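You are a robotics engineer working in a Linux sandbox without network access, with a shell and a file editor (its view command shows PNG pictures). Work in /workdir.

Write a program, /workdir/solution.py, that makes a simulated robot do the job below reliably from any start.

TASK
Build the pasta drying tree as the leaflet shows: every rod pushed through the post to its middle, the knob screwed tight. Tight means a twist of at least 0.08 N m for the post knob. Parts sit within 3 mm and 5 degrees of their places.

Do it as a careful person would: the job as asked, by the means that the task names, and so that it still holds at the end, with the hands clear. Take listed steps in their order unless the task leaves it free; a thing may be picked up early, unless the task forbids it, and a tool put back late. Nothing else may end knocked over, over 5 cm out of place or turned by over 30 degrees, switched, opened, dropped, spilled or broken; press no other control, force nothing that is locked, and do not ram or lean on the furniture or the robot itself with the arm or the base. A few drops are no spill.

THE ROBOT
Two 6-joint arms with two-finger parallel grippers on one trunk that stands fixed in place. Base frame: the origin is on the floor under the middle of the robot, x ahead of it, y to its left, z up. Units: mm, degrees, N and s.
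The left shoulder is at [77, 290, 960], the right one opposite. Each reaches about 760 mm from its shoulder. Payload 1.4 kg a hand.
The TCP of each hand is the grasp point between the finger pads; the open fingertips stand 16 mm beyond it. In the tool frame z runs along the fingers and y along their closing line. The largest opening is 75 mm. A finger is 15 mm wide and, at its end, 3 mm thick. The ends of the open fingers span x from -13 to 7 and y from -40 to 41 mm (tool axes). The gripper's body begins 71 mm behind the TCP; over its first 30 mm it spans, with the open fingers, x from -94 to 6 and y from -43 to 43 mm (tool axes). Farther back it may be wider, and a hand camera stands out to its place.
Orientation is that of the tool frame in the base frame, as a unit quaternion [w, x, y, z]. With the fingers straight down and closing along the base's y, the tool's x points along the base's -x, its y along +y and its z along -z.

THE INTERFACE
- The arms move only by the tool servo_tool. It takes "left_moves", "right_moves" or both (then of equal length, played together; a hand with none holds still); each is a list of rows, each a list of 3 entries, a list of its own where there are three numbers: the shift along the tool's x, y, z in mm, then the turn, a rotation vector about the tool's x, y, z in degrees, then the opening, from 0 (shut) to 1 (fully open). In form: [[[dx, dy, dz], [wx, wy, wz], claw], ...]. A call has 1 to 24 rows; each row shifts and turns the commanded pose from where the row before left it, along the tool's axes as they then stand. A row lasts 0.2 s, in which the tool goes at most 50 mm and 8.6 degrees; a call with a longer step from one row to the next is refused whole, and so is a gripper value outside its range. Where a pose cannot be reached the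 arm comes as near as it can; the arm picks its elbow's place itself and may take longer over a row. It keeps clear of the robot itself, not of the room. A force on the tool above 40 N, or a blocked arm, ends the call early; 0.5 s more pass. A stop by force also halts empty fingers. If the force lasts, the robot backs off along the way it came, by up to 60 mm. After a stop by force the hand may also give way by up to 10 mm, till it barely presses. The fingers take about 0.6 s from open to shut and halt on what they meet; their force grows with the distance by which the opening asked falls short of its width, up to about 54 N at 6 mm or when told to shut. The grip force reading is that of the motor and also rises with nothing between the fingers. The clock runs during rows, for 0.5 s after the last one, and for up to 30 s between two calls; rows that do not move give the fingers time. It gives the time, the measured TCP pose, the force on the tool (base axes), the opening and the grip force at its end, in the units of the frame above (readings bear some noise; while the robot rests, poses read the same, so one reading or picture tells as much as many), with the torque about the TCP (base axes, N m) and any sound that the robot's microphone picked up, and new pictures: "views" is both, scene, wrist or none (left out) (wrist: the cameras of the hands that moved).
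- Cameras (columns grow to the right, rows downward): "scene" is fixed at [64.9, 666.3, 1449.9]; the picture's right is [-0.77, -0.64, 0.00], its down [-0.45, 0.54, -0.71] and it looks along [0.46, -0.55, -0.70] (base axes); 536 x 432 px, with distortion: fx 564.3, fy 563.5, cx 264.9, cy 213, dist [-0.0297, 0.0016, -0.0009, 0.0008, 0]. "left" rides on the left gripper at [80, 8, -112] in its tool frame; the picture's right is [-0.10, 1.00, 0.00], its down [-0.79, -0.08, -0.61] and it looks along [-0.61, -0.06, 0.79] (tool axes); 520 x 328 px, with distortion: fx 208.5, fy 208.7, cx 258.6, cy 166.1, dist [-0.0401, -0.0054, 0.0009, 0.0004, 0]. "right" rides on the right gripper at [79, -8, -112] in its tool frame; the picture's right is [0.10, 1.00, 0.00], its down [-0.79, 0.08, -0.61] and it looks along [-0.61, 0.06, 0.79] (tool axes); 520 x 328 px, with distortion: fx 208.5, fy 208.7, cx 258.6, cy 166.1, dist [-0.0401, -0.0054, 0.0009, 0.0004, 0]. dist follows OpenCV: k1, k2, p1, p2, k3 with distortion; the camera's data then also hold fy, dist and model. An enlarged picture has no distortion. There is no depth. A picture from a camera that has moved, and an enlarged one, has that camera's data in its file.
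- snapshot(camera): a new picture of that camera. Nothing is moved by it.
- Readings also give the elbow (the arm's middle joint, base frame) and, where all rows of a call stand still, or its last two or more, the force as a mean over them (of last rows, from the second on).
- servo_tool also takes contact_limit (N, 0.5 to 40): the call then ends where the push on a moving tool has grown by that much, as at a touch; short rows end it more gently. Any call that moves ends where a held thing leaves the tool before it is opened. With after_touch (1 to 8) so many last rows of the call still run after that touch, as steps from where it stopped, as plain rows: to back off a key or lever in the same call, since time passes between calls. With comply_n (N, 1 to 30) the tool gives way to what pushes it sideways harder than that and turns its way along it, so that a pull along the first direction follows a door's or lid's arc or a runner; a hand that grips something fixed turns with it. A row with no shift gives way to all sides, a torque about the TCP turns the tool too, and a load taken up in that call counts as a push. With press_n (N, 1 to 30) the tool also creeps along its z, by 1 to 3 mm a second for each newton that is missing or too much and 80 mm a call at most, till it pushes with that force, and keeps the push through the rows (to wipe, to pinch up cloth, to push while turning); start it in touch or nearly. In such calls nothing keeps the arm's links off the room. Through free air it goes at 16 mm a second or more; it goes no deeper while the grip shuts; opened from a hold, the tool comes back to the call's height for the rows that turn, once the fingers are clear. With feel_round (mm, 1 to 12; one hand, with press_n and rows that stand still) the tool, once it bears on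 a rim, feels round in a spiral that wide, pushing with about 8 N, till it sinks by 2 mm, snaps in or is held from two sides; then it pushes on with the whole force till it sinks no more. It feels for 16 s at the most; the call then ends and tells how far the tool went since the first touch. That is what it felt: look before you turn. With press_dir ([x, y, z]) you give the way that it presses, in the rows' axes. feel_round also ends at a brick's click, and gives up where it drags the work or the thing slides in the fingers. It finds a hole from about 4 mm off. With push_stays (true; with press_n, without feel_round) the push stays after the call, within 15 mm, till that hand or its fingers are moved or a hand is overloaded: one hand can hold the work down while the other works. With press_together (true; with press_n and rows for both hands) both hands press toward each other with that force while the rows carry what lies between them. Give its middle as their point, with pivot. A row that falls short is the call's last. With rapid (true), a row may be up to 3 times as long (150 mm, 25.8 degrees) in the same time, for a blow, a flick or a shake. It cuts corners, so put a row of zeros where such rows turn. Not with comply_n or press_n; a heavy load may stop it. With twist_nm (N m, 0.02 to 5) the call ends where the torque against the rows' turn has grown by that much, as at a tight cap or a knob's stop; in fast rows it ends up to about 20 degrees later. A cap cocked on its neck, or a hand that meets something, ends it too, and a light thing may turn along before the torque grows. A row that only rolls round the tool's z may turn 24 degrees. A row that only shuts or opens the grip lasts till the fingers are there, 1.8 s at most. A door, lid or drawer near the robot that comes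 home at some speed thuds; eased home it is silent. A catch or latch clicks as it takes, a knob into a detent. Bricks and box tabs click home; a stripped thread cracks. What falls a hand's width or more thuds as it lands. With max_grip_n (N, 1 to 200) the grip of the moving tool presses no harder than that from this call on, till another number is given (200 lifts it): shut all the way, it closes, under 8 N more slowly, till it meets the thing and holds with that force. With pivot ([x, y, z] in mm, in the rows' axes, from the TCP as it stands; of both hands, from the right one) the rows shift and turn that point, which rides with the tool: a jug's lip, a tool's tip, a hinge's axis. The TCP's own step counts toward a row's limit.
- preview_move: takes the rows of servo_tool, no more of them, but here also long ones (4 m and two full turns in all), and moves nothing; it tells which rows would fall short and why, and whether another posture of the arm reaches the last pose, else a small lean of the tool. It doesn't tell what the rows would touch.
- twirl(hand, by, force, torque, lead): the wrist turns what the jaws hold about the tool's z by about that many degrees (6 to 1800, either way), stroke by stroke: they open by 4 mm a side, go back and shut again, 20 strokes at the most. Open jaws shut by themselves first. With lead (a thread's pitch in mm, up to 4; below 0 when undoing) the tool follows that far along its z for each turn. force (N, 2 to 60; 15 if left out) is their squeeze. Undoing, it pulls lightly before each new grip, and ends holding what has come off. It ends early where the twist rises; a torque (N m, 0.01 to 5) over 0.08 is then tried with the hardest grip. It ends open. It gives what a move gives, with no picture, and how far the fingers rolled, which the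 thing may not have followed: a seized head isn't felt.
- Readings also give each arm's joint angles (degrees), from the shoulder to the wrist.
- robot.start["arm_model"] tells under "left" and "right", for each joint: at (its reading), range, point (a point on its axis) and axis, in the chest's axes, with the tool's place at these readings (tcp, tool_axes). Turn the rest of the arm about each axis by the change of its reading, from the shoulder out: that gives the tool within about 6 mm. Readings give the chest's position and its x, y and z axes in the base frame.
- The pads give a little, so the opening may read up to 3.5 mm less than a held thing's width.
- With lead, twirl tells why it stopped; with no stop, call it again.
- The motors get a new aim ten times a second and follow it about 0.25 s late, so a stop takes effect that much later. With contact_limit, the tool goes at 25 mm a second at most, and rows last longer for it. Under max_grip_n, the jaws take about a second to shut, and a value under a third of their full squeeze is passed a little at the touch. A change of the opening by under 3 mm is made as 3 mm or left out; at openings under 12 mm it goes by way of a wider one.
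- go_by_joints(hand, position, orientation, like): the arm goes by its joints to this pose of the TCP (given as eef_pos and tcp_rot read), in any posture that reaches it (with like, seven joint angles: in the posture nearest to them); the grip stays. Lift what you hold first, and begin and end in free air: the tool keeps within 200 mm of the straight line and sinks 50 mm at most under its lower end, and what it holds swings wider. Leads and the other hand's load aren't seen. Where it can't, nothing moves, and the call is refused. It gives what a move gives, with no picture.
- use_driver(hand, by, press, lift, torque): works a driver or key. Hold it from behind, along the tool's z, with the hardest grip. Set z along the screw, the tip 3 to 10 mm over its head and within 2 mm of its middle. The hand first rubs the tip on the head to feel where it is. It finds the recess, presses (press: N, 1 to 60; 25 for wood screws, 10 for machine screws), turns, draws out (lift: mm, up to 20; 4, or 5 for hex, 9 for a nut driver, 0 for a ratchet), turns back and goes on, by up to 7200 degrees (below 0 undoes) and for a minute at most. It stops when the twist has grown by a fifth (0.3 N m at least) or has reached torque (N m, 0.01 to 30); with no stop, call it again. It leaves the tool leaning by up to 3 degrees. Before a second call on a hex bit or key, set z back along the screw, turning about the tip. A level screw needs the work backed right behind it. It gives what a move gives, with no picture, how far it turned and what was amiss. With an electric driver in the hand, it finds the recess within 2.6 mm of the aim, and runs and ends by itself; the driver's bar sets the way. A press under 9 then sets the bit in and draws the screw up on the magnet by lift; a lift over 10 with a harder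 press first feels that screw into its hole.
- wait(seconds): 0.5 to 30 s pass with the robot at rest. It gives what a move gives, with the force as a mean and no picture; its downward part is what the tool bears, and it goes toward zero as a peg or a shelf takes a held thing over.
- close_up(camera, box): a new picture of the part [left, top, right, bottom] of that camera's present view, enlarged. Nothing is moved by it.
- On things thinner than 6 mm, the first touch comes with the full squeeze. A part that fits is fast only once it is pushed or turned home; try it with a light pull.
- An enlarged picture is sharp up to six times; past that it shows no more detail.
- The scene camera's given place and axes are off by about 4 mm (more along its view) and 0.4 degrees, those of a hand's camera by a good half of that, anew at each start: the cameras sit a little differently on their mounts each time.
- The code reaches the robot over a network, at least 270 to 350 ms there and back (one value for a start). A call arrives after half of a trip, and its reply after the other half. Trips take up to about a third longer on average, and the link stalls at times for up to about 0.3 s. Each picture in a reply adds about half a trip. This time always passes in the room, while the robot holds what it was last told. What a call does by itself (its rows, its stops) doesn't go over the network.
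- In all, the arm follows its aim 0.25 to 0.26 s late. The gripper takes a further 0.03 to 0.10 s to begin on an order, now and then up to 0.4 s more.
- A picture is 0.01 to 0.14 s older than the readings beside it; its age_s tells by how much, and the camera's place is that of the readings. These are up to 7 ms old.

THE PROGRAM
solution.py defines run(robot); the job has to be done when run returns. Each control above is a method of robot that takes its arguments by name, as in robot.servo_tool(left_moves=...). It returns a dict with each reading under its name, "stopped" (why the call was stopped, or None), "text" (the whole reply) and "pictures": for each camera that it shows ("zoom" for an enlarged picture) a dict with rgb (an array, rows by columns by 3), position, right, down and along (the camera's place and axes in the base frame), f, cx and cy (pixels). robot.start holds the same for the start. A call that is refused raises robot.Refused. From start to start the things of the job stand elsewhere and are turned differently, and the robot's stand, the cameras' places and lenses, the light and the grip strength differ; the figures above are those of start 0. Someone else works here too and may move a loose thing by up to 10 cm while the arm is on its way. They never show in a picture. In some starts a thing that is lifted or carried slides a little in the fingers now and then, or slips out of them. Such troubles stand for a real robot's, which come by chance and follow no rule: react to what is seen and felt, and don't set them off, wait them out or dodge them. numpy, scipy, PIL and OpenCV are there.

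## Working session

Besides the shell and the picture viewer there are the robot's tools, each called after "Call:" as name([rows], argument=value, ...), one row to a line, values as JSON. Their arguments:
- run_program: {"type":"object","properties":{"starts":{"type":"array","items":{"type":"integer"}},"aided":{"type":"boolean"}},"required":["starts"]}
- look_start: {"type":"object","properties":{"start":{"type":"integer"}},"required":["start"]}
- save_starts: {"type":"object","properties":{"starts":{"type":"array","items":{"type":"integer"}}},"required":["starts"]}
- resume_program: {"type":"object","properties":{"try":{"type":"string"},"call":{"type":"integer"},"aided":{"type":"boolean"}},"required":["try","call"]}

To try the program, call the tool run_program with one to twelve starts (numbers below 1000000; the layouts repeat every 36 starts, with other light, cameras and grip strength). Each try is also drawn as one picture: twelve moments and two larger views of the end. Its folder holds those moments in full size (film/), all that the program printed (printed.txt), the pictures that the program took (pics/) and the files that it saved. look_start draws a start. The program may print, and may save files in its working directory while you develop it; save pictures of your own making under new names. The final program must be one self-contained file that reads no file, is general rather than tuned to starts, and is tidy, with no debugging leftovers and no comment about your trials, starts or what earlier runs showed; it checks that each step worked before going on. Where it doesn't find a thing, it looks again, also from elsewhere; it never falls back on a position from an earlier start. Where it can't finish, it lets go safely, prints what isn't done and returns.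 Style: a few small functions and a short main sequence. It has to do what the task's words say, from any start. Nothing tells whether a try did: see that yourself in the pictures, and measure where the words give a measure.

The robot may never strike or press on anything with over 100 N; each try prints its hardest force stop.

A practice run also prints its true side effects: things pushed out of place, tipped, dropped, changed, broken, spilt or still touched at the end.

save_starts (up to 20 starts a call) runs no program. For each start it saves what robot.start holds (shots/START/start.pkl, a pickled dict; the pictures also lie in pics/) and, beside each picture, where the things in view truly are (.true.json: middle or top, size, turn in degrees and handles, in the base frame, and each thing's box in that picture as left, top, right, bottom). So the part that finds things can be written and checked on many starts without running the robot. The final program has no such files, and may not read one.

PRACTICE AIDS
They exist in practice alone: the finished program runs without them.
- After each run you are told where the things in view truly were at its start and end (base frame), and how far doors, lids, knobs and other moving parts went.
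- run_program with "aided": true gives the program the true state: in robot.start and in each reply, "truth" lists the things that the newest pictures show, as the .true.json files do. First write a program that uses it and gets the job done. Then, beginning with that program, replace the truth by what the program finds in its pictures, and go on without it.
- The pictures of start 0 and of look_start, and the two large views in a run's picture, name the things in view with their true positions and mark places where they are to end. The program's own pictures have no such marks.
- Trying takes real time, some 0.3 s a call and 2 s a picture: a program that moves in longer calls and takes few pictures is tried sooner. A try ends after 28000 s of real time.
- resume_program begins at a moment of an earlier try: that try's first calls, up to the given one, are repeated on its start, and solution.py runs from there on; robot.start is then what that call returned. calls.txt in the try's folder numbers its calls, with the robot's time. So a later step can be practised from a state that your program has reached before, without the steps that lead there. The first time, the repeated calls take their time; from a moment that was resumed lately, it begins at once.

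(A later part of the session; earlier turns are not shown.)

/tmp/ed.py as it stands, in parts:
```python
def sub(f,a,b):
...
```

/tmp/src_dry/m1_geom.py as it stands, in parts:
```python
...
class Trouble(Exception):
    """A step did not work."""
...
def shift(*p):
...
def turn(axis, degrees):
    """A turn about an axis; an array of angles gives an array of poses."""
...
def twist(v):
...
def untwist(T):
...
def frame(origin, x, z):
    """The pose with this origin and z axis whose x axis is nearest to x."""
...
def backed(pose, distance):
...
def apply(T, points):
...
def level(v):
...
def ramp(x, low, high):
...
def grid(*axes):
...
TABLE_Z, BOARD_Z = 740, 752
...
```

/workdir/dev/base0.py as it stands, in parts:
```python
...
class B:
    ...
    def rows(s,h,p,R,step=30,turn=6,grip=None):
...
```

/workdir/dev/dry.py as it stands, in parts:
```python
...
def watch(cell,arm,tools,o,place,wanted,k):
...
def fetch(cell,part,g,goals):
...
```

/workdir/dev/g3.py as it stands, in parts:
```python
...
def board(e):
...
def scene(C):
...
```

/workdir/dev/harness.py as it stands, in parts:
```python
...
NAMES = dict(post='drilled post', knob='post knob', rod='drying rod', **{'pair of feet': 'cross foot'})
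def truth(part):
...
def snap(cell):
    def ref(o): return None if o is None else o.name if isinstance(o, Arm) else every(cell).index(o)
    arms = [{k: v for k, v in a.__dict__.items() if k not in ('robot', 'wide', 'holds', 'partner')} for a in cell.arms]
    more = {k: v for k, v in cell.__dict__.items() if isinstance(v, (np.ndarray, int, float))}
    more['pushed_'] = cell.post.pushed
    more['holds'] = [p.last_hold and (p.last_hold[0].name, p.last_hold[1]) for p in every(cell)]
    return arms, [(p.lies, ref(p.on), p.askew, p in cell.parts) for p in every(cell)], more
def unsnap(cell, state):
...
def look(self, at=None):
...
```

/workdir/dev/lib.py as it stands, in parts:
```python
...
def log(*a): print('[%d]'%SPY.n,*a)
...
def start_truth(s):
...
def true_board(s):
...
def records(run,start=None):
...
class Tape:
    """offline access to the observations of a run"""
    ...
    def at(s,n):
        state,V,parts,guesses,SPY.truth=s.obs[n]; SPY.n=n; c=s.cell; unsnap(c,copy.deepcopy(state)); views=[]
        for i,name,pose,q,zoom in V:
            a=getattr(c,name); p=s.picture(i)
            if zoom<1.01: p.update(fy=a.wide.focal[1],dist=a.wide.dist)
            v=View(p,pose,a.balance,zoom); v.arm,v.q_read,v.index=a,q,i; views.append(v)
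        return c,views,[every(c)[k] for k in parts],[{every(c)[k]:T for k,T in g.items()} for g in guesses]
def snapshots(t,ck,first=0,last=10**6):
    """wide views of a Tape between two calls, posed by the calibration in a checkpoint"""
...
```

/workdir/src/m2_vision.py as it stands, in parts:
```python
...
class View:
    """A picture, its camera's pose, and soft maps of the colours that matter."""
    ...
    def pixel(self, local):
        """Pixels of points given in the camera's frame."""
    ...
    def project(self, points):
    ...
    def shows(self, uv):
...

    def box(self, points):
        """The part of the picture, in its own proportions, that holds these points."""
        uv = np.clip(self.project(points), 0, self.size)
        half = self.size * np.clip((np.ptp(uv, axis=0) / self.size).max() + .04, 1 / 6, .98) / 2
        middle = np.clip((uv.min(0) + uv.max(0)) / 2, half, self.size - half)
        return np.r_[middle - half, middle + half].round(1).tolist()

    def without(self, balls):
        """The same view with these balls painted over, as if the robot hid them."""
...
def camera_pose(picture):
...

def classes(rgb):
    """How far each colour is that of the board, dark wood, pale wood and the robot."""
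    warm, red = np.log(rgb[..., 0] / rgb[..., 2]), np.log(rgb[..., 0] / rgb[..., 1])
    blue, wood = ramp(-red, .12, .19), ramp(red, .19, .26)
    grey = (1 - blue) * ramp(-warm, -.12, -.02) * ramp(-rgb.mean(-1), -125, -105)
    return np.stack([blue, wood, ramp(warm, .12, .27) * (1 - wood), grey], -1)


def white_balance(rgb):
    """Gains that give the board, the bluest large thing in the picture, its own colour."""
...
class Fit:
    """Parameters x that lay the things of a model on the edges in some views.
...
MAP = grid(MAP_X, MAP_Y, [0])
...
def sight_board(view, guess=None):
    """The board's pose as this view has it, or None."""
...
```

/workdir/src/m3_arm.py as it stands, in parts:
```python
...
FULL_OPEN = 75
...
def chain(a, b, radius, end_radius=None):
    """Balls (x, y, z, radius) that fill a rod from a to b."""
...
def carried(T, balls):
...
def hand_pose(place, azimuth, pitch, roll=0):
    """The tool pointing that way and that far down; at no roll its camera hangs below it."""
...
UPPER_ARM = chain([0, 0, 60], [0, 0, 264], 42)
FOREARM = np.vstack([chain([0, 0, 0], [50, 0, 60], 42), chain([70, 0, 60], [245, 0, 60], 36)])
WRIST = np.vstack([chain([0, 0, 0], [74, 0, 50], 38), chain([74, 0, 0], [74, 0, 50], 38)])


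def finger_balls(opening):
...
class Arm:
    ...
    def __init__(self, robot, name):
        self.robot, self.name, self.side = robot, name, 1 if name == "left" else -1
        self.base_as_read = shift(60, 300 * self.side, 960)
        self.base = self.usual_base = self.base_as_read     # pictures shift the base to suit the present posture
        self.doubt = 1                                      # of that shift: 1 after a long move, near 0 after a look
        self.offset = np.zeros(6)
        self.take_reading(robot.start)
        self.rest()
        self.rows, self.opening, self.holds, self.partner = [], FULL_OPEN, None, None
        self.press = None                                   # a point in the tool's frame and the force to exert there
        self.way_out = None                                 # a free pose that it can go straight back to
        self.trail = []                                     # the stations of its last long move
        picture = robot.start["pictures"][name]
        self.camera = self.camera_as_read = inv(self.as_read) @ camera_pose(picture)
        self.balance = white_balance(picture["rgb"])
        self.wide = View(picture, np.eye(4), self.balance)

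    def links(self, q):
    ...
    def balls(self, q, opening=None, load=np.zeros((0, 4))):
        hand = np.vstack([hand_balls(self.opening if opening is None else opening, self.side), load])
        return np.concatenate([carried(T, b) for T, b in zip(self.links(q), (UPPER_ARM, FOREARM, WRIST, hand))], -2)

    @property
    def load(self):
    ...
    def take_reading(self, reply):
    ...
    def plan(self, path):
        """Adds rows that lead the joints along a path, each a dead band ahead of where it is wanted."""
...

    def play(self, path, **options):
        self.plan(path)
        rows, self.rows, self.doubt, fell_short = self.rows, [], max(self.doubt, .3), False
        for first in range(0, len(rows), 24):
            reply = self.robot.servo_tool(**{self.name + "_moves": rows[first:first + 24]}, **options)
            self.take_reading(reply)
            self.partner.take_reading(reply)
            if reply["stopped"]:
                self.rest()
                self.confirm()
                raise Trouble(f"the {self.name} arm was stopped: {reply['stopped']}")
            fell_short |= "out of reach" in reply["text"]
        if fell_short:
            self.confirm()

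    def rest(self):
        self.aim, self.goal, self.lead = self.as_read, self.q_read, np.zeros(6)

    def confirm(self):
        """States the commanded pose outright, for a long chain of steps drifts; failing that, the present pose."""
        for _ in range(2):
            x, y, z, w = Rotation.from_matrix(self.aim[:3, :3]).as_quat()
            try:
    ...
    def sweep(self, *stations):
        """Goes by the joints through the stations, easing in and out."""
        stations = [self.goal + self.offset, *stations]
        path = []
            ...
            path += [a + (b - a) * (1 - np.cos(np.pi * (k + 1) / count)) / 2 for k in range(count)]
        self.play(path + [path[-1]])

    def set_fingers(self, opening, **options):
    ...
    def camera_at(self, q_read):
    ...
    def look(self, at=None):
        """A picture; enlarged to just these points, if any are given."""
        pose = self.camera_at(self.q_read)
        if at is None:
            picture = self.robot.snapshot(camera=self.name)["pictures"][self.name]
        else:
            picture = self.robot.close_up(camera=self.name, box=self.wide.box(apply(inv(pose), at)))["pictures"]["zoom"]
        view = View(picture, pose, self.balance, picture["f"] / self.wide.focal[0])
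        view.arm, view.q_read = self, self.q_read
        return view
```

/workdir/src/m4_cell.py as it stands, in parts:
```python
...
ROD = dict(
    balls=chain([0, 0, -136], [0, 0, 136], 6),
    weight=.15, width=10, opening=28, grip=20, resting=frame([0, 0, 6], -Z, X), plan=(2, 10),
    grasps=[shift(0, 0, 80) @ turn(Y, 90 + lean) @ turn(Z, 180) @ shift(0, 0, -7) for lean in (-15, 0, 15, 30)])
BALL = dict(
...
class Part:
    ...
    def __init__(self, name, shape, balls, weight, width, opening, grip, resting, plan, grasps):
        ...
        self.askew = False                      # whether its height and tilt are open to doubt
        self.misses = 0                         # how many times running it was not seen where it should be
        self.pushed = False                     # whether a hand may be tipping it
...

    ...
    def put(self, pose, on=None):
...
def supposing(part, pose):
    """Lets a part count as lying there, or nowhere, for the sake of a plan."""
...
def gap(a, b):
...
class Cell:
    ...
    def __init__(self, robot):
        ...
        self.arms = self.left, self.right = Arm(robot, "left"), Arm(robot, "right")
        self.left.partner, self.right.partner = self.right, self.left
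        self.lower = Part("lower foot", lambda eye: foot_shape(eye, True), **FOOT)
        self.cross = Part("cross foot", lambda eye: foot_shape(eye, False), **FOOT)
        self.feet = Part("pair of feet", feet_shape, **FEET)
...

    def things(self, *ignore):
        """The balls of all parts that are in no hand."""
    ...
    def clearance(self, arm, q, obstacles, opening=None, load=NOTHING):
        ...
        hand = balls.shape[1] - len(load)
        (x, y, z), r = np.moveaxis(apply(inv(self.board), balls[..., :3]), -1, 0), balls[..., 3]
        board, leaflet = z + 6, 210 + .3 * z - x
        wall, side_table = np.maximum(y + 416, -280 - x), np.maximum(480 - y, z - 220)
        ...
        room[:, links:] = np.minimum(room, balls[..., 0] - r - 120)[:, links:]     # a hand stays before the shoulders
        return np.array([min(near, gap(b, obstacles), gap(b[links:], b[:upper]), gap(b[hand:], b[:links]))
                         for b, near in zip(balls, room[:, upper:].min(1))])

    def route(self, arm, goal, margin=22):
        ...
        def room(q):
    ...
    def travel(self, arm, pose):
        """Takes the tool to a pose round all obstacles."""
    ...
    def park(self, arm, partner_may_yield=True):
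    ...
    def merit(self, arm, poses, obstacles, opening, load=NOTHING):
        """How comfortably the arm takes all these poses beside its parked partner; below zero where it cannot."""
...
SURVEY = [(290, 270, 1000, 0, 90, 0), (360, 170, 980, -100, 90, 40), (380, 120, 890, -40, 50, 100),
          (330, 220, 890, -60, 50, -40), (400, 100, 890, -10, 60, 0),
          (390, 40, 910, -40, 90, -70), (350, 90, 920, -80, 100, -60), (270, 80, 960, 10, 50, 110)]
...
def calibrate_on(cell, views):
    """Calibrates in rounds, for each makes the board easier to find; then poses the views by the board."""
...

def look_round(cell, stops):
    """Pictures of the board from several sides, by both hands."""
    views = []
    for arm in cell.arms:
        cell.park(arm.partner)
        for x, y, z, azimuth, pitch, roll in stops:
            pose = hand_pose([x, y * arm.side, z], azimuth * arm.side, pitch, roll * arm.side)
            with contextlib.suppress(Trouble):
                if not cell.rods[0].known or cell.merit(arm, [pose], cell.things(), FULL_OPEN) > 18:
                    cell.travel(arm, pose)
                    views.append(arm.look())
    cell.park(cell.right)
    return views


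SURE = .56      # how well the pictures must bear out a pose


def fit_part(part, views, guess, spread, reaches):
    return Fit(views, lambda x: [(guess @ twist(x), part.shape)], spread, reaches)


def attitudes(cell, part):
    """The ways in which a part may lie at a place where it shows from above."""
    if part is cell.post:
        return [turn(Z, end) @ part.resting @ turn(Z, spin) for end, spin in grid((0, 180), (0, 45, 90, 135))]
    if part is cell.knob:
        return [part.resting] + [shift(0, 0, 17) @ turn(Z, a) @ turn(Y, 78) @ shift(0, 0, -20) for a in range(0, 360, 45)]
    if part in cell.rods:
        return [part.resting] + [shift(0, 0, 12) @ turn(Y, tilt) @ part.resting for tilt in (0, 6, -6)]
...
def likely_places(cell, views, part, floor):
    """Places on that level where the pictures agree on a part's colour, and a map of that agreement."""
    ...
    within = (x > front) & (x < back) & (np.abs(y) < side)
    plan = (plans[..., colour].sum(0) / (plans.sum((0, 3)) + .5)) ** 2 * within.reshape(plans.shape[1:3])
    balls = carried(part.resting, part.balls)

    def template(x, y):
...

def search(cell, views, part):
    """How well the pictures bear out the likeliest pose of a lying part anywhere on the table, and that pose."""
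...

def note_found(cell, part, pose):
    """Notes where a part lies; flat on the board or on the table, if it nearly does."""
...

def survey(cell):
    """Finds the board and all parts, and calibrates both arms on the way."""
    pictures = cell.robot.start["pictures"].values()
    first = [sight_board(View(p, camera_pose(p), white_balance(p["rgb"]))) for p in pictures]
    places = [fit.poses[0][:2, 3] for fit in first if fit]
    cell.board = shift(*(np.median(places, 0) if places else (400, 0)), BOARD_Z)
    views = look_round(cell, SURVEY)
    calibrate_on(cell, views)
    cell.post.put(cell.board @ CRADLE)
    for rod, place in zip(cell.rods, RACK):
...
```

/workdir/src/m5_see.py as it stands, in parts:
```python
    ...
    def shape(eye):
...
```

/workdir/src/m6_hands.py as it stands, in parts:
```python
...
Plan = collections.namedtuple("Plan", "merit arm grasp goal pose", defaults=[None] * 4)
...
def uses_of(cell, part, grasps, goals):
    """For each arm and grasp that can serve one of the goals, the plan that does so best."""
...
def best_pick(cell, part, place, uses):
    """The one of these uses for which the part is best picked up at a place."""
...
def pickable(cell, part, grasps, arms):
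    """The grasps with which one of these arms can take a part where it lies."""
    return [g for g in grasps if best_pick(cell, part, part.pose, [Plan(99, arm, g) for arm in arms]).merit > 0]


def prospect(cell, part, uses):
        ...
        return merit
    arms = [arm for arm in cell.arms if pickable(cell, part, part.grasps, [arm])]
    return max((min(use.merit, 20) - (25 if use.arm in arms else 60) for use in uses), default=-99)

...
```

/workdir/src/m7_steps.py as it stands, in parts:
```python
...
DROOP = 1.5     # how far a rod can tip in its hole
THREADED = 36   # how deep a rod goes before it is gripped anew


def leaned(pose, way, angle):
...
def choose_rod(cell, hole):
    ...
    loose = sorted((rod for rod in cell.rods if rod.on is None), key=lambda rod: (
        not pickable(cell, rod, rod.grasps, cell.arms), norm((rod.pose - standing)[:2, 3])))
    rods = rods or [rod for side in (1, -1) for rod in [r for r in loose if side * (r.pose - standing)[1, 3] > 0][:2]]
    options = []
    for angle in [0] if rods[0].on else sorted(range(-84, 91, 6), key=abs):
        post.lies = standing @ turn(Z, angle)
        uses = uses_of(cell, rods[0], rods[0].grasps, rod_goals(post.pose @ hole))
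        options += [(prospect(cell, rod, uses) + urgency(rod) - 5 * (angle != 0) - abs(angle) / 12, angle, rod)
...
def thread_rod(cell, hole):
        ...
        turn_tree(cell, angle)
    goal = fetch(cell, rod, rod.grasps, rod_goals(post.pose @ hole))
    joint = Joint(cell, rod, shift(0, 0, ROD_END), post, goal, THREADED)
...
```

View /workdir/start0/pics/000_scene.png

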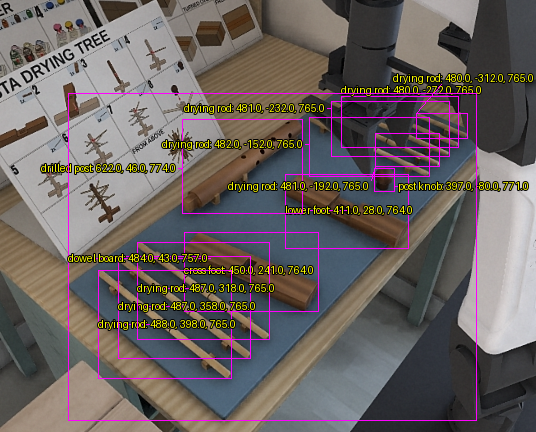

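```bash
cd /workdir; grep -l "robot's body" runs/039*/log.txt; grep -B3 -A1 "robot's body" runs/039_start16/log.txt | cut -c1-170 | head -14; cat > dev/b1.py <<'E'
exec(open('/workdir/dev/lib.py').read())
for s in (3,16):
    t=Tape(39,s); c=t.cell
    unsnap(c,pickle.load(open(t.dir+'/ck_1.pkl','rb'))[2])
    for k,(name,args,r) in t.calls.items():
        if "robot's body" in r.get('text',''):
            a=c.right; a.take_reading(r); b=a.balls(a.q_read,28); 
            trunk=np.hypot(np.maximum(b[:,0]-175,0),np.maximum(np.abs(b[:,2]-832)-34,0))-b[:,3]
            i=trunk.argmin(); j=(b[:,0]-b[:,3])[len(UPPER_ARM):].argmin()+len(UPPER_ARM)
            print(s,k,a.as_read[:3,3],a.as_read[:3,2],a.q_read,'trunk',trunk.min().round(),i,b[i],'minx',j,b[j])
print(len(UPPER_ARM),len(FOREARM),len(WRIST))
E
python3 dev/b1.py
```

```text
runs/039_start16/log.txt
runs/039_start19/log.txt
[989]       knob true [ 179 -132  771] y119 t0 err [0. 3. 0.]
[991]   obs right [ 0. -0. -0.  0. -0. -0.] knob [-0.1  0.2 -0.  -0.   0.  -0. ] 25/33 [12]
[991]       knob true [ 179 -132  771] y119 t0 err [-0.  3. -0.]
[992]    said ["right hand out of reach, approached as far as the arm can: row 3 (row 3: the arm would meet the robot's body; short by 5.0 mm and 0.0 degrees)"]
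[994]    said ["right hand out of reach, approached as far as the arm can: row 1 (row 1: the arm would meet the robot's body; short by 9.0 mm and 1.0 degrees)"]
[996]    said ["right hand out of reach, approached as far as the arm can: row 1 (row 1: the arm would meet the robot's body; short by 7.0 mm and 1.0 degrees)"]
[998]    said ["right hand out of reach, approached as far as the arm can: row 1 (row 1: the arm would meet the robot's body; short by 11.0 mm and 1.0 degrees)"]
[1000]   fingers right 0 32.5
[1001]    said ["right hand out of reach, approached as far as the arm can: row 1 (row 1: the arm would meet the robot's body; short by 5.0 mm and 0.0 degrees)"]
[1003]   obs right [-0.  0.  0.  0.  0.  0.] knob [-0.4  0.5 -0.2 -0.3  0.1  0. ] 31/32 [21, 21, 21, 21]
16 992 [ 178.7 -135.   781.2] [-0.6  0.4 -0.7] [ 20.5  39.1 128.8  41.5  57.5  39.7] trunk 14.0 52 [ 193.9 -153.8  784.4    8.8] minx 49 [ 182.3 -144.9  770.1    7. ]
16 994 [ 178.4 -134.8  780.7] [-0.6  0.4 -0.7] [ 20.7  38.9 129.   41.3  57.6  39.8] trunk 15.0 52 [ 193.6 -153.6  784.     8.8] minx 49 [ 182.  -144.7  769.6    7. ]
16 996 [ 178.1 -133.7  779.5] [-0.6  0.4 -0.7] [ 20.9  39.1 129.1  40.8  57.6  40.2] trunk 15.0 52 [ 193.3 -152.5  782.8    8.8] minx 49 [ 181.7 -143.6  768.4    7. ]
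16 998 [ 177.3 -132.2  778.1] [-0.6  0.4 -0.7] [ 21.4  39.1 129.3  40.1  57.6  40.7] trunk 15.0 53 [ 196.3 -153.9  786.2    9.4] minx 49 [ 181.  -142.2  767.     7. ]
16 1001 [ 176.7 -133.2  782.2] [-0.6  0.4 -0.7] [ 21.2  38.1 129.6  40.9  57.6  40.6] trunk 12.0 52 [ 191.9 -152.   785.5    8.8] minx 49 [ 180.4 -143.2  771.1    7. ]
6 9 7
```

```bash
cd /workdir; cat dev/ed.py; cat > /tmp/e1.py <<'E'
exec(open('/workdir/dev/ed.py').read())
sub('m2','''def classes(rgb):''','''class Camera:
    """One of the robot's cameras."""

    def __init__(self, robot, name):
        picture = robot.start["pictures"][name]
        self.robot, self.name, self.balance = robot, name, white_balance(picture["rgb"])
        self.first = View(picture, camera_pose(picture), self.balance)

    def view(self, pose, at=None):
        """A picture taken where the camera has this pose; enlarged to just these points, if any are given."""
        if at is None:
            picture = self.robot.snapshot(camera=self.name)["pictures"][self.name]
        else:
            box = self.first.box(apply(inv(pose), at))
            picture = self.robot.close_up(camera=self.name, box=box)["pictures"]["zoom"]
        return View(picture, pose, self.balance, picture["f"] / self.first.focal[0])


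def classes(rgb):''')
sub('m2','''    def box(self, points):
        """The part of the picture, in its own proportions, that holds these points."""
        uv = np.clip(self.project(points), 0, self.size)''','''    def box(self, local):
        """The part of the picture, in its own proportions, that holds these points of the camera's frame."""
        uv = np.clip(self.pixel(local), 0, self.size)''')
sub('m3','''        picture = robot.start["pictures"][name]
        self.camera = self.camera_as_read = inv(self.as_read) @ camera_pose(picture)
        self.balance = white_balance(picture["rgb"])
        self.wide = View(picture, np.eye(4), self.balance)
''','''        self.lens = Camera(robot, name)
        self.camera = self.camera_as_read = inv(self.as_read) @ self.lens.first.pose
''')
sub('m3','''        """A picture; enlarged to just these points, if any are given."""
        pose = self.camera_at(self.q_read)
        if at is None:
            picture = self.robot.snapshot(camera=self.name)["pictures"][self.name]
        else:
            picture = self.robot.close_up(camera=self.name, box=self.wide.box(apply(inv(pose), at)))["pictures"]["zoom"]
        view = View(picture, pose, self.balance, picture["f"] / self.wide.focal[0])
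''','''        view = self.lens.view(self.camera_at(self.q_read), at)
''')
sub('m3','''WRIST = np.vstack([chain([0, 0, 0], [74, 0, 50], 38), chain([74, 0, 0], [74, 0, 50], 38)])
''','''WRIST = np.vstack([chain([0, 0, 0], [74, 0, 50], 38), chain([74, 0, 0], [74, 0, 50], 38)])
ELBOW_ROOM = 18     # the robot itself keeps these links farther from the other arm than it does the hand
''')
sub('m3','''        return np.concatenate([carried(T, b) for T, b in zip(self.links(q), (UPPER_ARM, FOREARM, WRIST, hand))], -2)
''','''        links = [link + [0, 0, 0, ELBOW_ROOM] for link in (UPPER_ARM, FOREARM, WRIST)]
        return np.concatenate([carried(T, balls) for T, balls in zip(self.links(q), [*links, hand])], -2)
''')
sub('m3','''    def play(self, path, **options):
        self.plan(path)
        rows, self.rows, self.doubt, fell_short = self.rows, [], max(self.doubt, .3), False
        for first in range(0, len(rows), 24):
            reply = self.robot.servo_tool(**{self.name + "_moves": rows[first:first + 24]}, **options)
            self.take_reading(reply)
            self.partner.take_reading(reply)
            if reply["stopped"]:
                self.rest()
                self.confirm()
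                raise Trouble(f"the {self.name} arm was stopped: {reply['stopped']}")
            fell_short |= "out of reach" in reply["text"]
        if fell_short:
            self.confirm()

    def rest(self):
        self.aim, self.goal, self.lead = self.as_read, self.q_read, np.zeros(6)

    def confirm(self):
        """States the commanded pose outright, for a long chain of steps drifts; failing that, the present pose."""
        for _ in range(2):
''','''    def play(self, path, preview=False, **options):
        """Moves along a path. A row that falls short would lead all later ones astray, so none may follow it."""
        self.plan(path)
        rows, self.rows, self.doubt, key = self.rows, [], max(self.doubt, .3), self.name + "_moves"
        for first in range(0, len(rows), 24):
            ahead = rows[:-3][first:first + 24]
            if preview and ahead and "fall short" in self.robot.preview_move(**{key: ahead})["text"]:
                self.halt("its way is barred")
            reply = self.robot.servo_tool(**{key: rows[first:first + 24]}, **options)
            self.take_reading(reply)
            self.partner.take_reading(reply)
            if reply["stopped"] or "out of reach" in reply["text"] and rows[first + 24:]:
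                self.halt(reply["stopped"] or "it fell short")
            if "out of reach" in reply["text"]:
                self.confirm()

    def rest(self):
        self.aim, self.goal, self.lead = self.as_read, self.q_read, np.zeros(6)

    def halt(self, why):
        self.rest()
        self.confirm()
        raise Trouble(f"the {self.name} arm was stopped: {why}")

    def confirm(self):
        """States the commanded pose outright, for a long chain of steps drifts; failing that, the present pose."""
        astray = untwist(inv(self.as_read) @ self.aim)
        if norm(astray[:3]) > 30 or norm(astray[3:]) > 12:
            self.halt("it is far from its aim")
        for _ in range(2):
''')
sub('m3','''        self.play(path + [path[-1]])
''','''        self.play(path + [path[-1]], preview=True)
''')
sub('m4','''        (x, y, z), r = np.moveaxis(apply(inv(self.board), balls[..., :3]), -1, 0), balls[..., 3]
''','''        x, y, z = np.moveaxis(apply(inv(self.board), balls[..., :3]), -1, 0)
        r = balls[..., 3] - ELBOW_ROOM * (np.arange(balls.shape[1]) < links)
''')
sub('m4','''        return np.array([min(near, gap(b, obstacles), gap(b[links:], b[:upper]), gap(b[hand:], b[:links]))
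                         for b, near in zip(balls, room[:, upper:].min(1))])
''','''        own = [min(gap(b[links:], b[:upper]), gap(b[hand:], b[:links])) + ELBOW_ROOM for b in balls]
        return np.min([room[:, upper:].min(1), own, [gap(b, obstacles) for b in balls]], 0)
''')
E
python3 /tmp/e1.py; python3 - <<'E'
# how far aim and reading were apart in run 039
import sys
exec(open('/workdir/dev/lib.py').read())
for s in (1,5,9,16):
    R=records(39,s); D=[]
    for r in R:
        if r[0]=='observe':
            for a in r[2][0]:
                d=untwist(inv(a['as_read'])@a['aim']); D.append((norm(d[:3]),norm(d[3:])))
    print(s,np.max(D,0))
E
```

```text
def sub(f,a,b):
    f='/workdir/src/'+[x for x in __import__('os').listdir('/workdir/src') if x.startswith(f)][0]
    s=open(f).read(); assert s.count(a)==1,(f,a,s.count(a)); open(f,'w').write(s.replace(a,b))
1 [25.3  5.4]
5 [29.7  6.3]
9 [31.2  5.7]
16 [27.3  6.3]
```

```bash
cd /workdir; cat > /tmp/e2.py <<'E'
exec(open('/workdir/dev/ed.py').read())
sub('m3','norm(astray[:3]) > 30','norm(astray[:3]) > 45')
s=open('/workdir/src/m4_cell.py').read()
a=s.index('def look_round'); b=s.index('SURE = ')
s=s[:a]+'''def look_round(cell, stops):
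    """Pictures of the board from several sides, by both hands."""
    for arm, (x, y, z, azimuth, pitch, roll) in itertools.product(cell.arms, stops):
        pose = hand_pose([x, y * arm.side, z], azimuth * arm.side, pitch, roll * arm.side)
        with contextlib.suppress(Trouble):
            if not cell.rods[0].known or cell.merit(arm, [pose], cell.things(), FULL_OPEN) > 18:
                cell.park(arm.partner)
                cell.travel(arm, pose)
                yield arm.look()


def scene_views(cell):
    """Enlarged pictures by the fixed camera that cover the board."""
    tiles = [grid((-170, 170), (y - 160, y + 160), [0]) for y in (-270, 0, 270)]
    return [cell.scene.view(cell.scene.first.pose, apply(cell.board, tile)) for tile in tiles]


def overviews(cell):
    """Ever new sets of pictures of the table."""
    with contextlib.suppress(Trouble):
        for arm in cell.arms:
            cell.park(arm)
    yield scene_views(cell)
    for stops in (SURVEY, np.add(SURVEY, [-30, 70, 50, 0, 0, 0])):
        for k, view in enumerate(look_round(cell, stops)):
            yield from ([view], scene_views(cell)) if k % 3 == 1 else [[view]]


'''+s[b:]
a=s.index('def search'); b=s.index('def note_found')
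s=s[:a]+'''def candidates(cell, views, part):
    """Poses in which a part may be lying on the table, each after how well the pictures bear it out."""
    def judged(place, attitude):
        guess = place @ attitude
        filled = plan[cdist(apply(guess, part.balls[:, :3])[:, :2], MAP[:, :2]).argmin(1)].mean()
        if filled < .2 or gap(carried(guess, part.balls), known) < -12:
            return 0, guess
        pose = Fit(views, lambda x: [(place @ twist(x) @ attitude, part.shape)], [8, 8, 3, 0, 0, 4], (9, 6, 4)).poses[0]
        pose = fit_part(part, views, pose, [4] * 6, (6, 4, 2)).poses[0]
        fits = [fit_part(part, [view], pose, [3, 3, 3, .5, .5, .5], (5, 3, 2)) for view in views]
        shown = [fit.shows.sum() for fit in fits]
        return sum(fit.count for fit in fits) / (sum(shown) + max(*shown, 50) / 2) * ramp(filled, .1, .4), pose

    known, found = cell.things(part, cell.feet.on if part is cell.feet else None), []
    painted = known[known[:, 2] < BOARD_Z + 50] if part is cell.feet else known + [0, 0, 0, 2]
    views = [view.without(painted) for view in views]
    for floor in (BOARD_Z, TABLE_Z):
        places, plan = likely_places(cell, views, part, floor)
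        for attitude in attitudes(cell, part):
            if all(worth < CERTAIN for worth, _ in found):
                found += [judged(place, attitude) for place in places]
    log('    candidates', part.name, len(views), [(int(100 * w), *p[:2, 3].astype(int).tolist()) for w, p in sorted(found, key=lambda o: -o[0])[:4] if w]) #dev
    return found


def likeliest(options):
    return max(options, key=lambda option: option[0], default=(0, None, None))


'''+s[b:]
a=s.index('def note_found'); b=s.index('def survey')
s=s[:a]+'''def note_found(cell, views, part, pose):
    """Notes where a part lies; flat on the board or on the table, if it nearly does."""
    if part in cell.rods:
        fits = [fit_part(part, views, backed(pose, d), [3, 3, 8, 2, 2, 1], (6, 4, 2)) for d in range(-80, 81, 8)]
        pose = max(fits, key=lambda fit: fit.score).poses[0]
    on_board = (np.abs(apply(inv(cell.board) @ pose, part.balls[:, :3])[:, :2]) < (170, 400)).all(1).any()
    flat = frame([*pose[:2, 3], (BOARD_Z if on_board else TABLE_Z) + part.resting[2, 3]], pose[:3, 0],
                 Z if part.resting[2, 2] > .5 else level(pose[:3, 2]))
    part.askew, part.strayed = np.abs(untwist(inv(flat) @ pose)).max() > 5, True
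    part.put(pose if part.askew else flat)
    log('found', part.name, untwist(pose), part.askew, truth(part)) #dev


def look_closely(cell, part, pose):
    """Pictures from three sides of a place where a part seems to lie, by the nearer hand if it can."""
    views, place = [], apply(pose, part.balls[:, :3].mean(0))
    cover = carried(cell.board, grid(range(-200, 201, 40), range(-440, 441, 40), [0], [35]))    # for what is missing
    with supposing(part, pose):
        for eye in sorted(cell.arms, key=lambda arm: -arm.side * place[1]):
            for way in ((-1, 0, 1), (0, eye.side, 1), (0, -.3 * eye.side, 1))[:3 * (len(views) < 2)]:
                with contextlib.suppress(Trouble):
                    cell.park(eye.partner)
                    watch(cell, eye.partner, [], 0, place, [way], cover)
                    views.append(eye.look())
    return views


def find(cell, parts, views):
    """Finds lying parts in these views or in new ones; looks closely at whatever may be one of them."""
    parts, more, tried = list(parts), overviews(cell), []
    while parts:
        worth, pose, part = likeliest((worth, pose, part) for part in parts for worth, pose in candidates(cell, views, part)
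                                      if sum(gap(carried(pose, part.balls), ball) < 0 for ball in tried) < 2)
        seen = views
        if .2 < worth < CERTAIN or worth > .2 and len(views) < 8:
            log('look closely', part.name, untwist(pose), round(worth, 2)) #dev
            tried.append(np.array([[*apply(pose, part.balls[:, :3].mean(0)), 15]]))
            seen = look_closely(cell, part, pose)
            worth, pose = likeliest(candidates(cell, seen, part)) if seen else (0, pose)
        if worth > SURE:
            note_found(cell, seen, part, pose)
            parts.remove(part)
        elif (views := next(more, None)) is None:
            raise Trouble(f"the {parts[0].name} was not found")


'''+s[b:]
open('/workdir/src/m4_cell.py','w').write(s)
sub('m4','SURE = .56      # how well the pictures must bear out a pose','SURE, CERTAIN = .56, .66    # how well close pictures, and how well others, must bear out a pose')
sub('m4','(plans.sum((0, 3)) + .5))','(plans.sum((0, 3)) + .25))')
sub('m4','''    pictures = cell.robot.start["pictures"].values()
    first = [sight_board(View(p, camera_pose(p), white_balance(p["rgb"]))) for p in pictures]
    places = [fit.poses[0][:2, 3] for fit in first if fit]
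    cell.board = shift(*(np.median(places, 0) if places else (400, 0)), BOARD_Z)
    views = look_round(cell, SURVEY)
    calibrate_on(cell, views)
''','''    first = [sight_board(camera.first) for camera in (cell.scene, cell.left.lens, cell.right.lens)]
    places = [fit.poses[0][:2, 3] for fit in first if fit]
    cell.board = shift(*(np.median(places, 0) if places else (400, 0)), BOARD_Z)
    views = list(look_round(cell, SURVEY))
    cell.park(cell.right)
    calibrate_on(cell, views)
    if first[0]:
        cell.scene.first.pose = cell.board @ inv(first[0].poses[0]) @ cell.scene.first.pose
''')
sub('m4','''        self.left.partner, self.right.partner = self.right, self.left
''','''        self.left.partner, self.right.partner = self.right, self.left
        self.scene = Camera(robot, "scene")
''')
sub('m4','''        self.misses = 0  ''','''        self.strayed = False                    # whether it had to be searched for
        self.misses = 0  ''')
E
python3 /tmp/e2.py
sed -i "s/('robot', 'wide', 'holds', 'partner')/('robot', 'lens', 'holds', 'partner')/" dev/harness.py
sed -i 's/a\.wide\./a.lens.first./g; s/a\.balance/a.lens.balance/g' dev/lib.py; grep -n "wide\|\.balance" dev/dry.py dev/bench.py dev/draw.py dev/harness.py | cut -c1-160; cat dev/dry.py | cut -c1-200
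```

```text
# kinematic dry run of the planner: dry.py START...
exec(open('/workdir/dev/lib.py').read())
import time
VERB='-v' in sys.argv
def log(*a):
    if a[0]=='TROUBLE': print(a[1],[l.split(' in ')[-1] for l in a[2].split(chr(10)) if 'File' in l])
    elif VERB: print(*a)
def play(self,path,**k):
    path=np.asarray(path); cell=CELL_; 
    if self.slack(path).min()<0: print('   slack',self.name,self.slack(path).min().round(1),traceback.extract_stack(limit=3)[0].name)
    other=self.partner.bulk(); g=min(gap(self.balls(q,load=self.load),other) for q in path[::3])
    if g<8: print('   near partner',round(g),[(f.name,f.lineno) for f in traceback.extract_stack(limit=4)[:2]],self.tool[:3,3],self.partner.tool[:3,3])
    self.goal=self.q_read=path[-1]-self.offset; STAT['rows']+=len(path); STAT['calls']+=1
Arm.play=play; Arm.confirm=lambda s:None; Arm.look=lambda s,at=None:STAT.update(pics=STAT['pics']+1)
def set_fingers(s,o,**k):
    s.opening=o; s.width=o; s.goal=s.q_read
    if o==0: s.width=min((p for p in CELL_.parts if p.known),key=lambda p:gap(carried(p.pose,p.balls),np.r_[s.tool[:3,3],0][None])).width-1
Arm.set_fingers=set_fingers
def observe(cell,views,*parts,guesses=()):
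    if cell.knob.on is cell.post and cell.post in parts and len(views)==1 and len(DOWN)>3 and any(a.opening==0 for a in cell.arms): cell.post.lies=cell.post.lies@turn(Z,-10)
    if cell.knob in parts and cell.knob.on is cell.post:
        DOWN.append(1)
        if len(DOWN)>3: cell.knob.lies=shift(0,0,POST_TOP)
    return np.zeros((len(parts),6))
_seat=Joint.seat
def seat(s,play): _seat(s,play); s.arm.glide(s.tool_at(s.depth))
Joint.seat=seat
_w=watch
def watch(cell,arm,tools,o,place,wanted,k):
    _w(cell,arm,tools,o,place,wanted,k); e=arm.partner; v=(e.tool@e.camera)[:3,3]-place
    STAT['eye'].append('%d/%d'%(norm(v),np.degrees(np.arccos(max(unit(np.array(wanted,float))@unit(v))))))
_tt=turn_tree
def turn_tree(cell,angle): STAT['turns'].append(angle); _tt(cell,angle)
_sa=set_aside
def set_aside(cell,part,*a): STAT["aside"].append(part.name); log("aside from",part.pose[:3,3],[(u.arm.name,int(u.merit)) for u in (a[1] if len(a)>1 else [])][:4]); _sa(cell,part,*a); log("  to",part.
_f=fetch
def fetch(cell,part,g,goals):
    goal=_f(cell,part,g,goals); a=part.on
    STAT['merits'].append('%s%d'%(a.name[0],uses_of(cell,part,g,[goal])[0].merit)); return goal
_r=Cell.route
def route(self,arm,goal,margin=22):
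    try: return _r(self,arm,goal,margin)
    except Trouble:
        print('   q',arm.q,goal,arm.tool[:3,3],arm.fk(goal)[:3,3],'partner',arm.partner.tool[:3,3])
        for q in (arm.q,goal): print('   room',*[self.clearance(arm,q,ob,load=l) for l in (NOTHING,arm.load) for ob in (NOTHING,self.things(),arm.partner.bulk())])
        raise
Cell.route=route
for s in [int(a) for a in sys.argv[1:] if a!='-v']:
    DOWN=[]; t0=time.time(); STAT=dict(rows=0,calls=0,pics=0,turns=[],aside=[],merits=[],eye=[])
    cell=CELL_=Cell(Spy(Still(pickle.load(open(f'/workdir/shots/{s}/start.pkl','rb'))))); SPY.truth=[]
    cell.board=true_board(s); x,y=cell.board[:2,3]
    cell.post.put(cell.board @ CRADLE)
    for rod, place in zip(cell.rods, RACK): rod.put(cell.board @ place)
    T={t['name']:t for t in start_truth(s)}
    for p,n in ((cell.lower,'lower foot'),(cell.cross,'cross foot'),(cell.knob,'post knob')):
        t=T.get(n,dict(centre=[x-100,y-100,771],yaw=0)); p.put(shift(t['centre'])@turn(Z,t['yaw'])@turn(X,22*(s==15 and p is cell.cross))@shift(0,0,-19*(p is cell.knob)))
    for name,step in STEPS[1:]:
        log('==',name)
        if not attempt(cell,step): print('FAILED',name); break
    withdraw(cell)
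    print(s,cell.board[:2,3].round(),untwist(cell.site)[[0,1,5]].round(),int(time.time()-t0),'s',*[' '.join(map(str,STAT[k]))+' |' for k in ('turns','aside','merits','eye')],flush=True)
```

```bash
cd /workdir; cat > dev/srch.py <<'E'
# srch.py RUN STARTS: search on the survey's pictures
exec(open('/workdir/dev/lib.py').read())
import time
run=int(sys.argv[1]); OUT=[]
def log(*a): OUT.append(a)
for s in sys.argv[2:]:
    t=Tape(run,s); n=pickle.load(open(t.dir+'/ck_1.pkl','rb'))[0]
    c,views=snapshots(t,1,0,n); T={x['name']:x for x in start_truth(int(s)%36)}; t0=time.time(); txt=[]
    f=sight_board(c.scene.first); txt.append('scene %s'%(f and (round(f.share,2),untwist(inv(true_board(int(s)%36))@f.poses[0]).round(1)),))
    for p,name in ((c.lower,'lower foot'),(c.cross,'cross foot'),(c.knob,'post knob')):
        keep=p.lies; p.put(None); OUT.clear(); o=candidates(c,views,p); w,pose=likeliest(o); p.put(keep)
        mid=apply(pose,[0,0,19*(p is c.knob)]); txt.append('%s %s err %s'%(name[:5],[x[0] for x in OUT[0][3]][:3],(mid-T[name]['centre']).round()))
    print(s,len(views),' | '.join(txt).replace('np.float64','').replace('array',''),'%.0fs'%(time.time()-t0),flush=True)
E
(python3 dev/srch.py 39 15 10 11 5 9 1 > /tmp/a.txt &  python3 dev/srch.py 39 4 7 16 17 19 3 > /tmp/b.txt; wait); cat /tmp/a.txt /tmp/b.txt | cut -c1-220
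```

```text
15 20 scene ((0.77), ([-4.2,  9.2, -4.1,  0.3, -0.1, -0.1])) | lower [87, 35] err [2. 1. 0.] | cross [71, 38, 38] err [-2.  6. -4.] | post  [94, 8] err [2. 1. 1.] 13s
10 16 scene ((0.71), ([-1.8, -6.6, -0.4, -0.4,  0.4, -0.1])) | lower [82, 43, 30] err [3. 1. 0.] | cross [91, 55, 51] err [ 4.  2. -3.] | post  [88] err [2. 1. 0.] 7s
11 16 scene ((0.74), ([ 3.2, -2.8, -6.6, -0.1,  0.1, -0.1])) | lower [84, 48, 32] err [2. 0. 0.] | cross [77, 41, 40] err [3. 1. 1.] | post  [90, 35] err [1. 0. 0.] 8s
5 16 scene ((0.69), ([-0.3,  5.2, -1.8,  0.2,  0.5,  0.3])) | lower [78, 40, 32] err [ 2. -2.  1.] | cross [89, 53, 48] err [ 1. -3.  1.] | post  [82] err [ 3. -1. -1.] 8s
9 16 scene ((0.75), ([10.3,  3.6,  8.7,  0.1, -0.4,  0. ])) | lower [76, 32, 28] err [ 1. -1.  0.] | cross [86, 48, 47] err [ 2. -2. -0.] | post  [91, 10] err [ 2. -1. -1.] 8s
1 16 scene ((0.76), ([-10.1,   5.1,   2.1,   0.4,  -0.3,   0.1])) | lower [84, 37] err [ 1.  2. -0.] | cross [84, 56, 45] err [ 2.  1. -2.] | post  [93] err [ 2.  1. -2.] 6s
4 16 scene ((0.75), ([ -9.4, -14.4,  -0.2,  -0.6,   0.4,  -0.2])) | lower [86, 44] err [ 2. -1.  0.] | cross [89, 52, 50] err [ 4. -1.  1.] | post  [75] err [ 2.  1. -2.] 6s
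7 16 scene ((0.67), ([ 8.4, -4.6,  5.2, -0.1,  0.1, -0.5])) | lower [77, 44, 27] err [ 1.  1. -0.] | cross [93, 59, 43] err [ 1.  1. -0.] | post  [94] err [ 1.  0. -0.] 7s
16 16 scene ((0.7), ([-5.3, 14.7, -5.8,  1.1, -0.2,  0.1])) | lower [80, 35, 33] err [2. 1. 0.] | cross [88, 53, 49] err [ 1.  1. -0.] | post  [77] err [1. 1. 0.] 7s
17 16 scene ((0.77), ([-3.6, -3.3, -7.6, -0. ,  0.3,  0. ])) | lower [82, 36, 33] err [ 2. -1.  0.] | cross [76, 43, 38] err [ 2.  0. -0.] | post  [90, 12] err [ 3. -0. -1.] 8s
19 16 scene ((0.74), ([ 2.9, -5.1,  1.6, -0.3, -0.2,  0.2])) | lower [85, 41, 35] err [2. 1. 0.] | cross [86, 46, 46] err [ 2.  2. -1.] | post  [76] err [ 1.  1. -1.] 8s
3 15 scene ((0.82), ([ 9.8, -3.5,  2.4, -0.3, -0.7, -0.2])) | lower [89, 37, 33] err [ 1.  2. -1.] | cross [88, 50, 49] err [-1.  3. -2.] | post  [92, 13] err [ 1.  2. -1.] 6s
```

```bash
cd /workdir; cat > dev/d1.py <<'E'
# d1.py RUN START TROUBLE_CALL LAST PARTNAME: single-view candidates after a loss
exec(open('/workdir/dev/lib.py').read())
run,s,n0,n1=map(int,sys.argv[1:5]); OUT=[]
def log(*a): OUT.append(a)
t=Tape(run,s); k=max(k for k in t.obs if k<=n0); c,_,parts,_=t.at(k); part=parts[-1]
state=snap(c); cks=sorted((pickle.load(open(f,'rb'))[0],f.split('ck_')[1][:-4]) for f in glob.glob(t.dir+'/ck_*.pkl'))
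c,views=snapshots(t,[b for a,b in cks if a<=n0][-1],n0,n1); unsnap(c,state); part.put(None)
for a in c.arms: a.base=a.usual_base
for v in views: v.pose=v.arm.camera_at(v.q_read)
tr=[r[2].get('truth') for k,r in t.calls.items() if n0<k<=n1]; tr=[x for T in tr if T for x in T if x['name']==NAMES.get(part.name,part.name)]
print(part.name,{(*x['centre'],x['yaw']) for x in tr if gap(np.array([[*x['centre'],0]]),c.things())>0})
for v in views:
    OUT.clear(); candidates(c,[v],part); print(v.index,v.arm.name[0],v.pose[:3,3].round(),OUT[0][3][:3],flush=True)
if len(sys.argv)>5:
    for g in sys.argv[5:]:
        ix=list(map(int,g.split(','))); OUT.clear(); candidates(c,[v for v in views if v.index in ix],part); print(ix,OUT[0][3][:3])
E
(python3 dev/d1.py 39 3 437 500 > /tmp/a.txt 2>&1 & (python3 dev/d1.py 39 5 850 875; python3 dev/d1.py 39 15 134 153) > /tmp/b.txt 2>&1; wait); cat /tmp/a.txt /tmp/b.txt | cut -c1-150
```

```text
rod {(619.0, 206.0, 757.0, 22.0)}
210 l [ 385.  250. 1006.] [(35, 582, 187), (33, 618, 208), (30, 571, 189)]
211 r [ 138. -274. 1161.] [(28, 674, -133), (28, 674, -133), (27, 687, -128)]
212 l [534.   4. 991.] [(40, 622, 212), (37, 622, 220), (37, 616, 213)]
213 l [649. 183. 971.] [(4, 461, -319), (3, 428, -320), (3, 426, -312)]
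214 r [554. -29. 875.] [(29, 694, -3), (28, 683, -3), (28, 683, -4)]
215 r [ 691. -172.  890.] [(52, 627, 224), (50, 628, 227), (48, 527, 178)]
216 l [231. 302. 933.] [(56, 618, 189), (54, 609, 196), (54, 659, 207)]
217 l [555. 324. 902.] [(31, 691, 367), (30, 682, 332), (30, 680, 384)]
218 l [672. 427. 878.] [(39, 627, -195), (39, 626, -161), (36, 627, -171)]
219 l [ 213.  141. 1062.] [(14, 687, -235), (14, 671, -203), (14, 687, -146)]
220 r [ 209. -146. 1072.] [(29, 674, -34), (28, 687, -28), (27, 672, -23)]
221 l [ 466. -248.  931.] [(26, 679, 117), (24, 679, 83), (23, 686, 134)]
222 l [485. -74. 901.] []
rod {(430.0, -324.0, 765.0, 0.0)}
409 l [ 141.  346. 1160.] [(56, 428, -329), (48, 422, -330), (47, 421, -331)]
410 r [ 247. -337.  915.] [(62, 432, -325), (62, 431, -325), (61, 432, -325)]
411 l [ 235. -331.  884.] [(50, 438, -327), (50, 436, -327), (50, 439, -327)]
412 l [ 410. -186.  924.] [(41, 386, -343), (40, 386, -349), (39, 385, -340)]
413 r [ 297. -319.  895.] [(64, 433, -326), (63, 435, -326), (61, 484, -326)]
cross foot {(479.0, 105.0, 764.0, 157.0)}
36 l [420. 149. 920.] [(45, 486, 102), (37, 482, 105), (25, 498, 95)]
37 r [ 154. -327. 1106.] [(61, 476, 99), (61, 486, 113), (40, 489, 115)]
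38 l [338. 113. 899.] [(63, 479, 103), (63, 479, 103), (52, 493, 105)]
39 l [492. 234. 885.] [(66, 482, 107), (41, 447, 121), (14, 520, 92)]
40 r [331. 106. 910.] [(60, 502, 108), (59, 501, 108), (59, 484, 105)]
41 r [475. -46. 905.] [(66, 484, 103), (43, 470, 109), (41, 512, 91)]
```

```bash
cd /workdir; cat > /tmp/e3.py <<'E'
exec(open('/workdir/dev/ed.py').read())
sub('m4','if .2 < worth < CERTAIN or worth > .2 and len(views) < 8:','if worth > .25 and (worth < CERTAIN or len(views) < 8):')
sub('m4','''    grasps=[shift(0, 0, 80) @ turn(Y, 90 + lean) @ turn(Z, 180) @ shift(0, 0, -7) for lean in (-15, 0, 15, 30)])''',
'''    grasps=[shift(0, 0, along) @ turn(Y, 90 + lean) @ turn(Z, 180) @ shift(0, 0, -7)
            for along, lean in grid((80, 40, 115, 0, -60, -115), (-15, 0, 15, 30, -35))])''')
sub('m6','''    return [g for g in grasps if best_pick(cell, part, part.pose, [Plan(99, arm, g) for arm in arms]).merit > 0]
''','''    return [g for g in grasps if best_pick(cell, part, part.pose, [Plan(99, arm, g) for arm in arms]).merit > 0]
''')
sub('m6','''    arms = [arm for arm in cell.arms if pickable(cell, part, part.grasps, [arm])]
''','''    arms = [arm for arm in cell.arms if any(pickable(cell, part, [grasp], [arm]) for grasp in part.grasps[:20])]
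''')
sub('m7','''THREADED = 36   # how deep a rod goes before it is gripped anew
''','''THREADED = 36   # how deep a rod goes before it is gripped anew
ROD_GRASPS = ROD["grasps"][:4]
''')
sub('m7','''        not pickable(cell, rod, rod.grasps, cell.arms), norm((rod.pose - standing)[:2, 3])))
    rods = rods or [rod for side in (1, -1) for rod in [r for r in loose if side * (r.pose - standing)[1, 3] > 0][:2]]
''','''        not pickable(cell, rod, ROD_GRASPS, cell.arms), norm((rod.pose - standing)[:2, 3])))
    rods = rods or [rod for rod in loose if rod.strayed and pickable(cell, rod, rod.grasps, cell.arms)]
    rods = rods or [rod for side in (1, -1) for rod in [r for r in loose if side * (r.pose - standing)[1, 3] > 0][:2]]
''')
sub('m7','uses_of(cell, rods[0], rods[0].grasps, rod_goals','uses_of(cell, rods[0], ROD_GRASPS, rod_goals')
sub('m7','goal = fetch(cell, rod, rod.grasps, rod_goals','goal = fetch(cell, rod, ROD_GRASPS, rod_goals')
E
python3 /tmp/e3.py; grep -B6 "TROUBLE the rod cannot" runs/039_start10/log.txt | cut -c1-230 | grep -v "obs\|true \[" ; grep -B60 "TROUBLE the rod cannot" runs/039_start7/log.txt | cut -c1-230 | grep "choose\|fetch\|reach_top\|TROUB"; grep -A5 "TROUBLE the rod cannot" runs/039_start7/log.txt runs/039_start10/log.txt -h | cut -c1-200 | grep "choose\|fetch"
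```

```text
[390]   fingers left 0 35.5
[392]   fingers left 50 50.2
[394] fetch rod None -99 None
[394] TROUBLE the rod cannot be moved fit_rod:1923 thread_rod:1813 fetch:1532 make_way:1517 set_aside:1497
--
[726]   fingers left 0 35.7
[728]   fingers left 50 50.2
[730] fetch rod None -99 None
[730] TROUBLE the rod cannot be moved fit_rod:1923 thread_rod:1813 fetch:1532 make_way:1517 set_aside:1497
[904] choose [(-8, 54), (-3, -60), (-3, 60), (2, -66), (-1, 66), (2, -72), (-1, 72), (1, -78), (-1, 78), (0, -84), (-1, 84), (-1, 90)]
[904] reach_top right 80 -66 27.9
[919] fetch rod None -99 None
[937] fetch rod None -99 None
[954] fetch rod None -99 None
[972] fetch rod None -99 None
[989] TROUBLE the rod cannot be brought to its place fit_rod:1923 thread_rod:1813 fetch:1533
[989] TROUBLE the rod cannot be brought to its place fit_rod:1923 thread_rod:1813 fetch:1533
[991] choose [(12, -6), (12, -12), (11, -18), (10, -24), (9, -30), (8, -36), (6, -42), (5, -48), (4, -54), (3, -60), (-2, -66), (-10, 78), (-11, 84)]
[394] TROUBLE the rod cannot be moved fit_rod:1923 thread_rod:1813 fetch:1532 make_way:1517 set_aside:1497
[397] choose [(23, -6), (18, -6), (23, -12), (18, -12), (22, -18), (17, -18), (20, -24), (16, -24), (19, -30), (14, -30), (14, -36), (10, -36), (9, -42), (5, -42), (3, -48), (-1, -48), (-1, -54), (-6,
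[730] TROUBLE the rod cannot be moved fit_rod:1923 thread_rod:1813 fetch:1532 make_way:1517 set_aside:1497
[733] choose [(18, 6), (17, 12), (17, 18), (16, 24), (15, 30), (12, 36), (11, 42), (7, 48), (3, 54), (5, -60), (5, -60), (-2, 60), (13, -66), (13, -66), (-8, 66), (-5, 66), (-5, 66), (12, -72), (12, -
```

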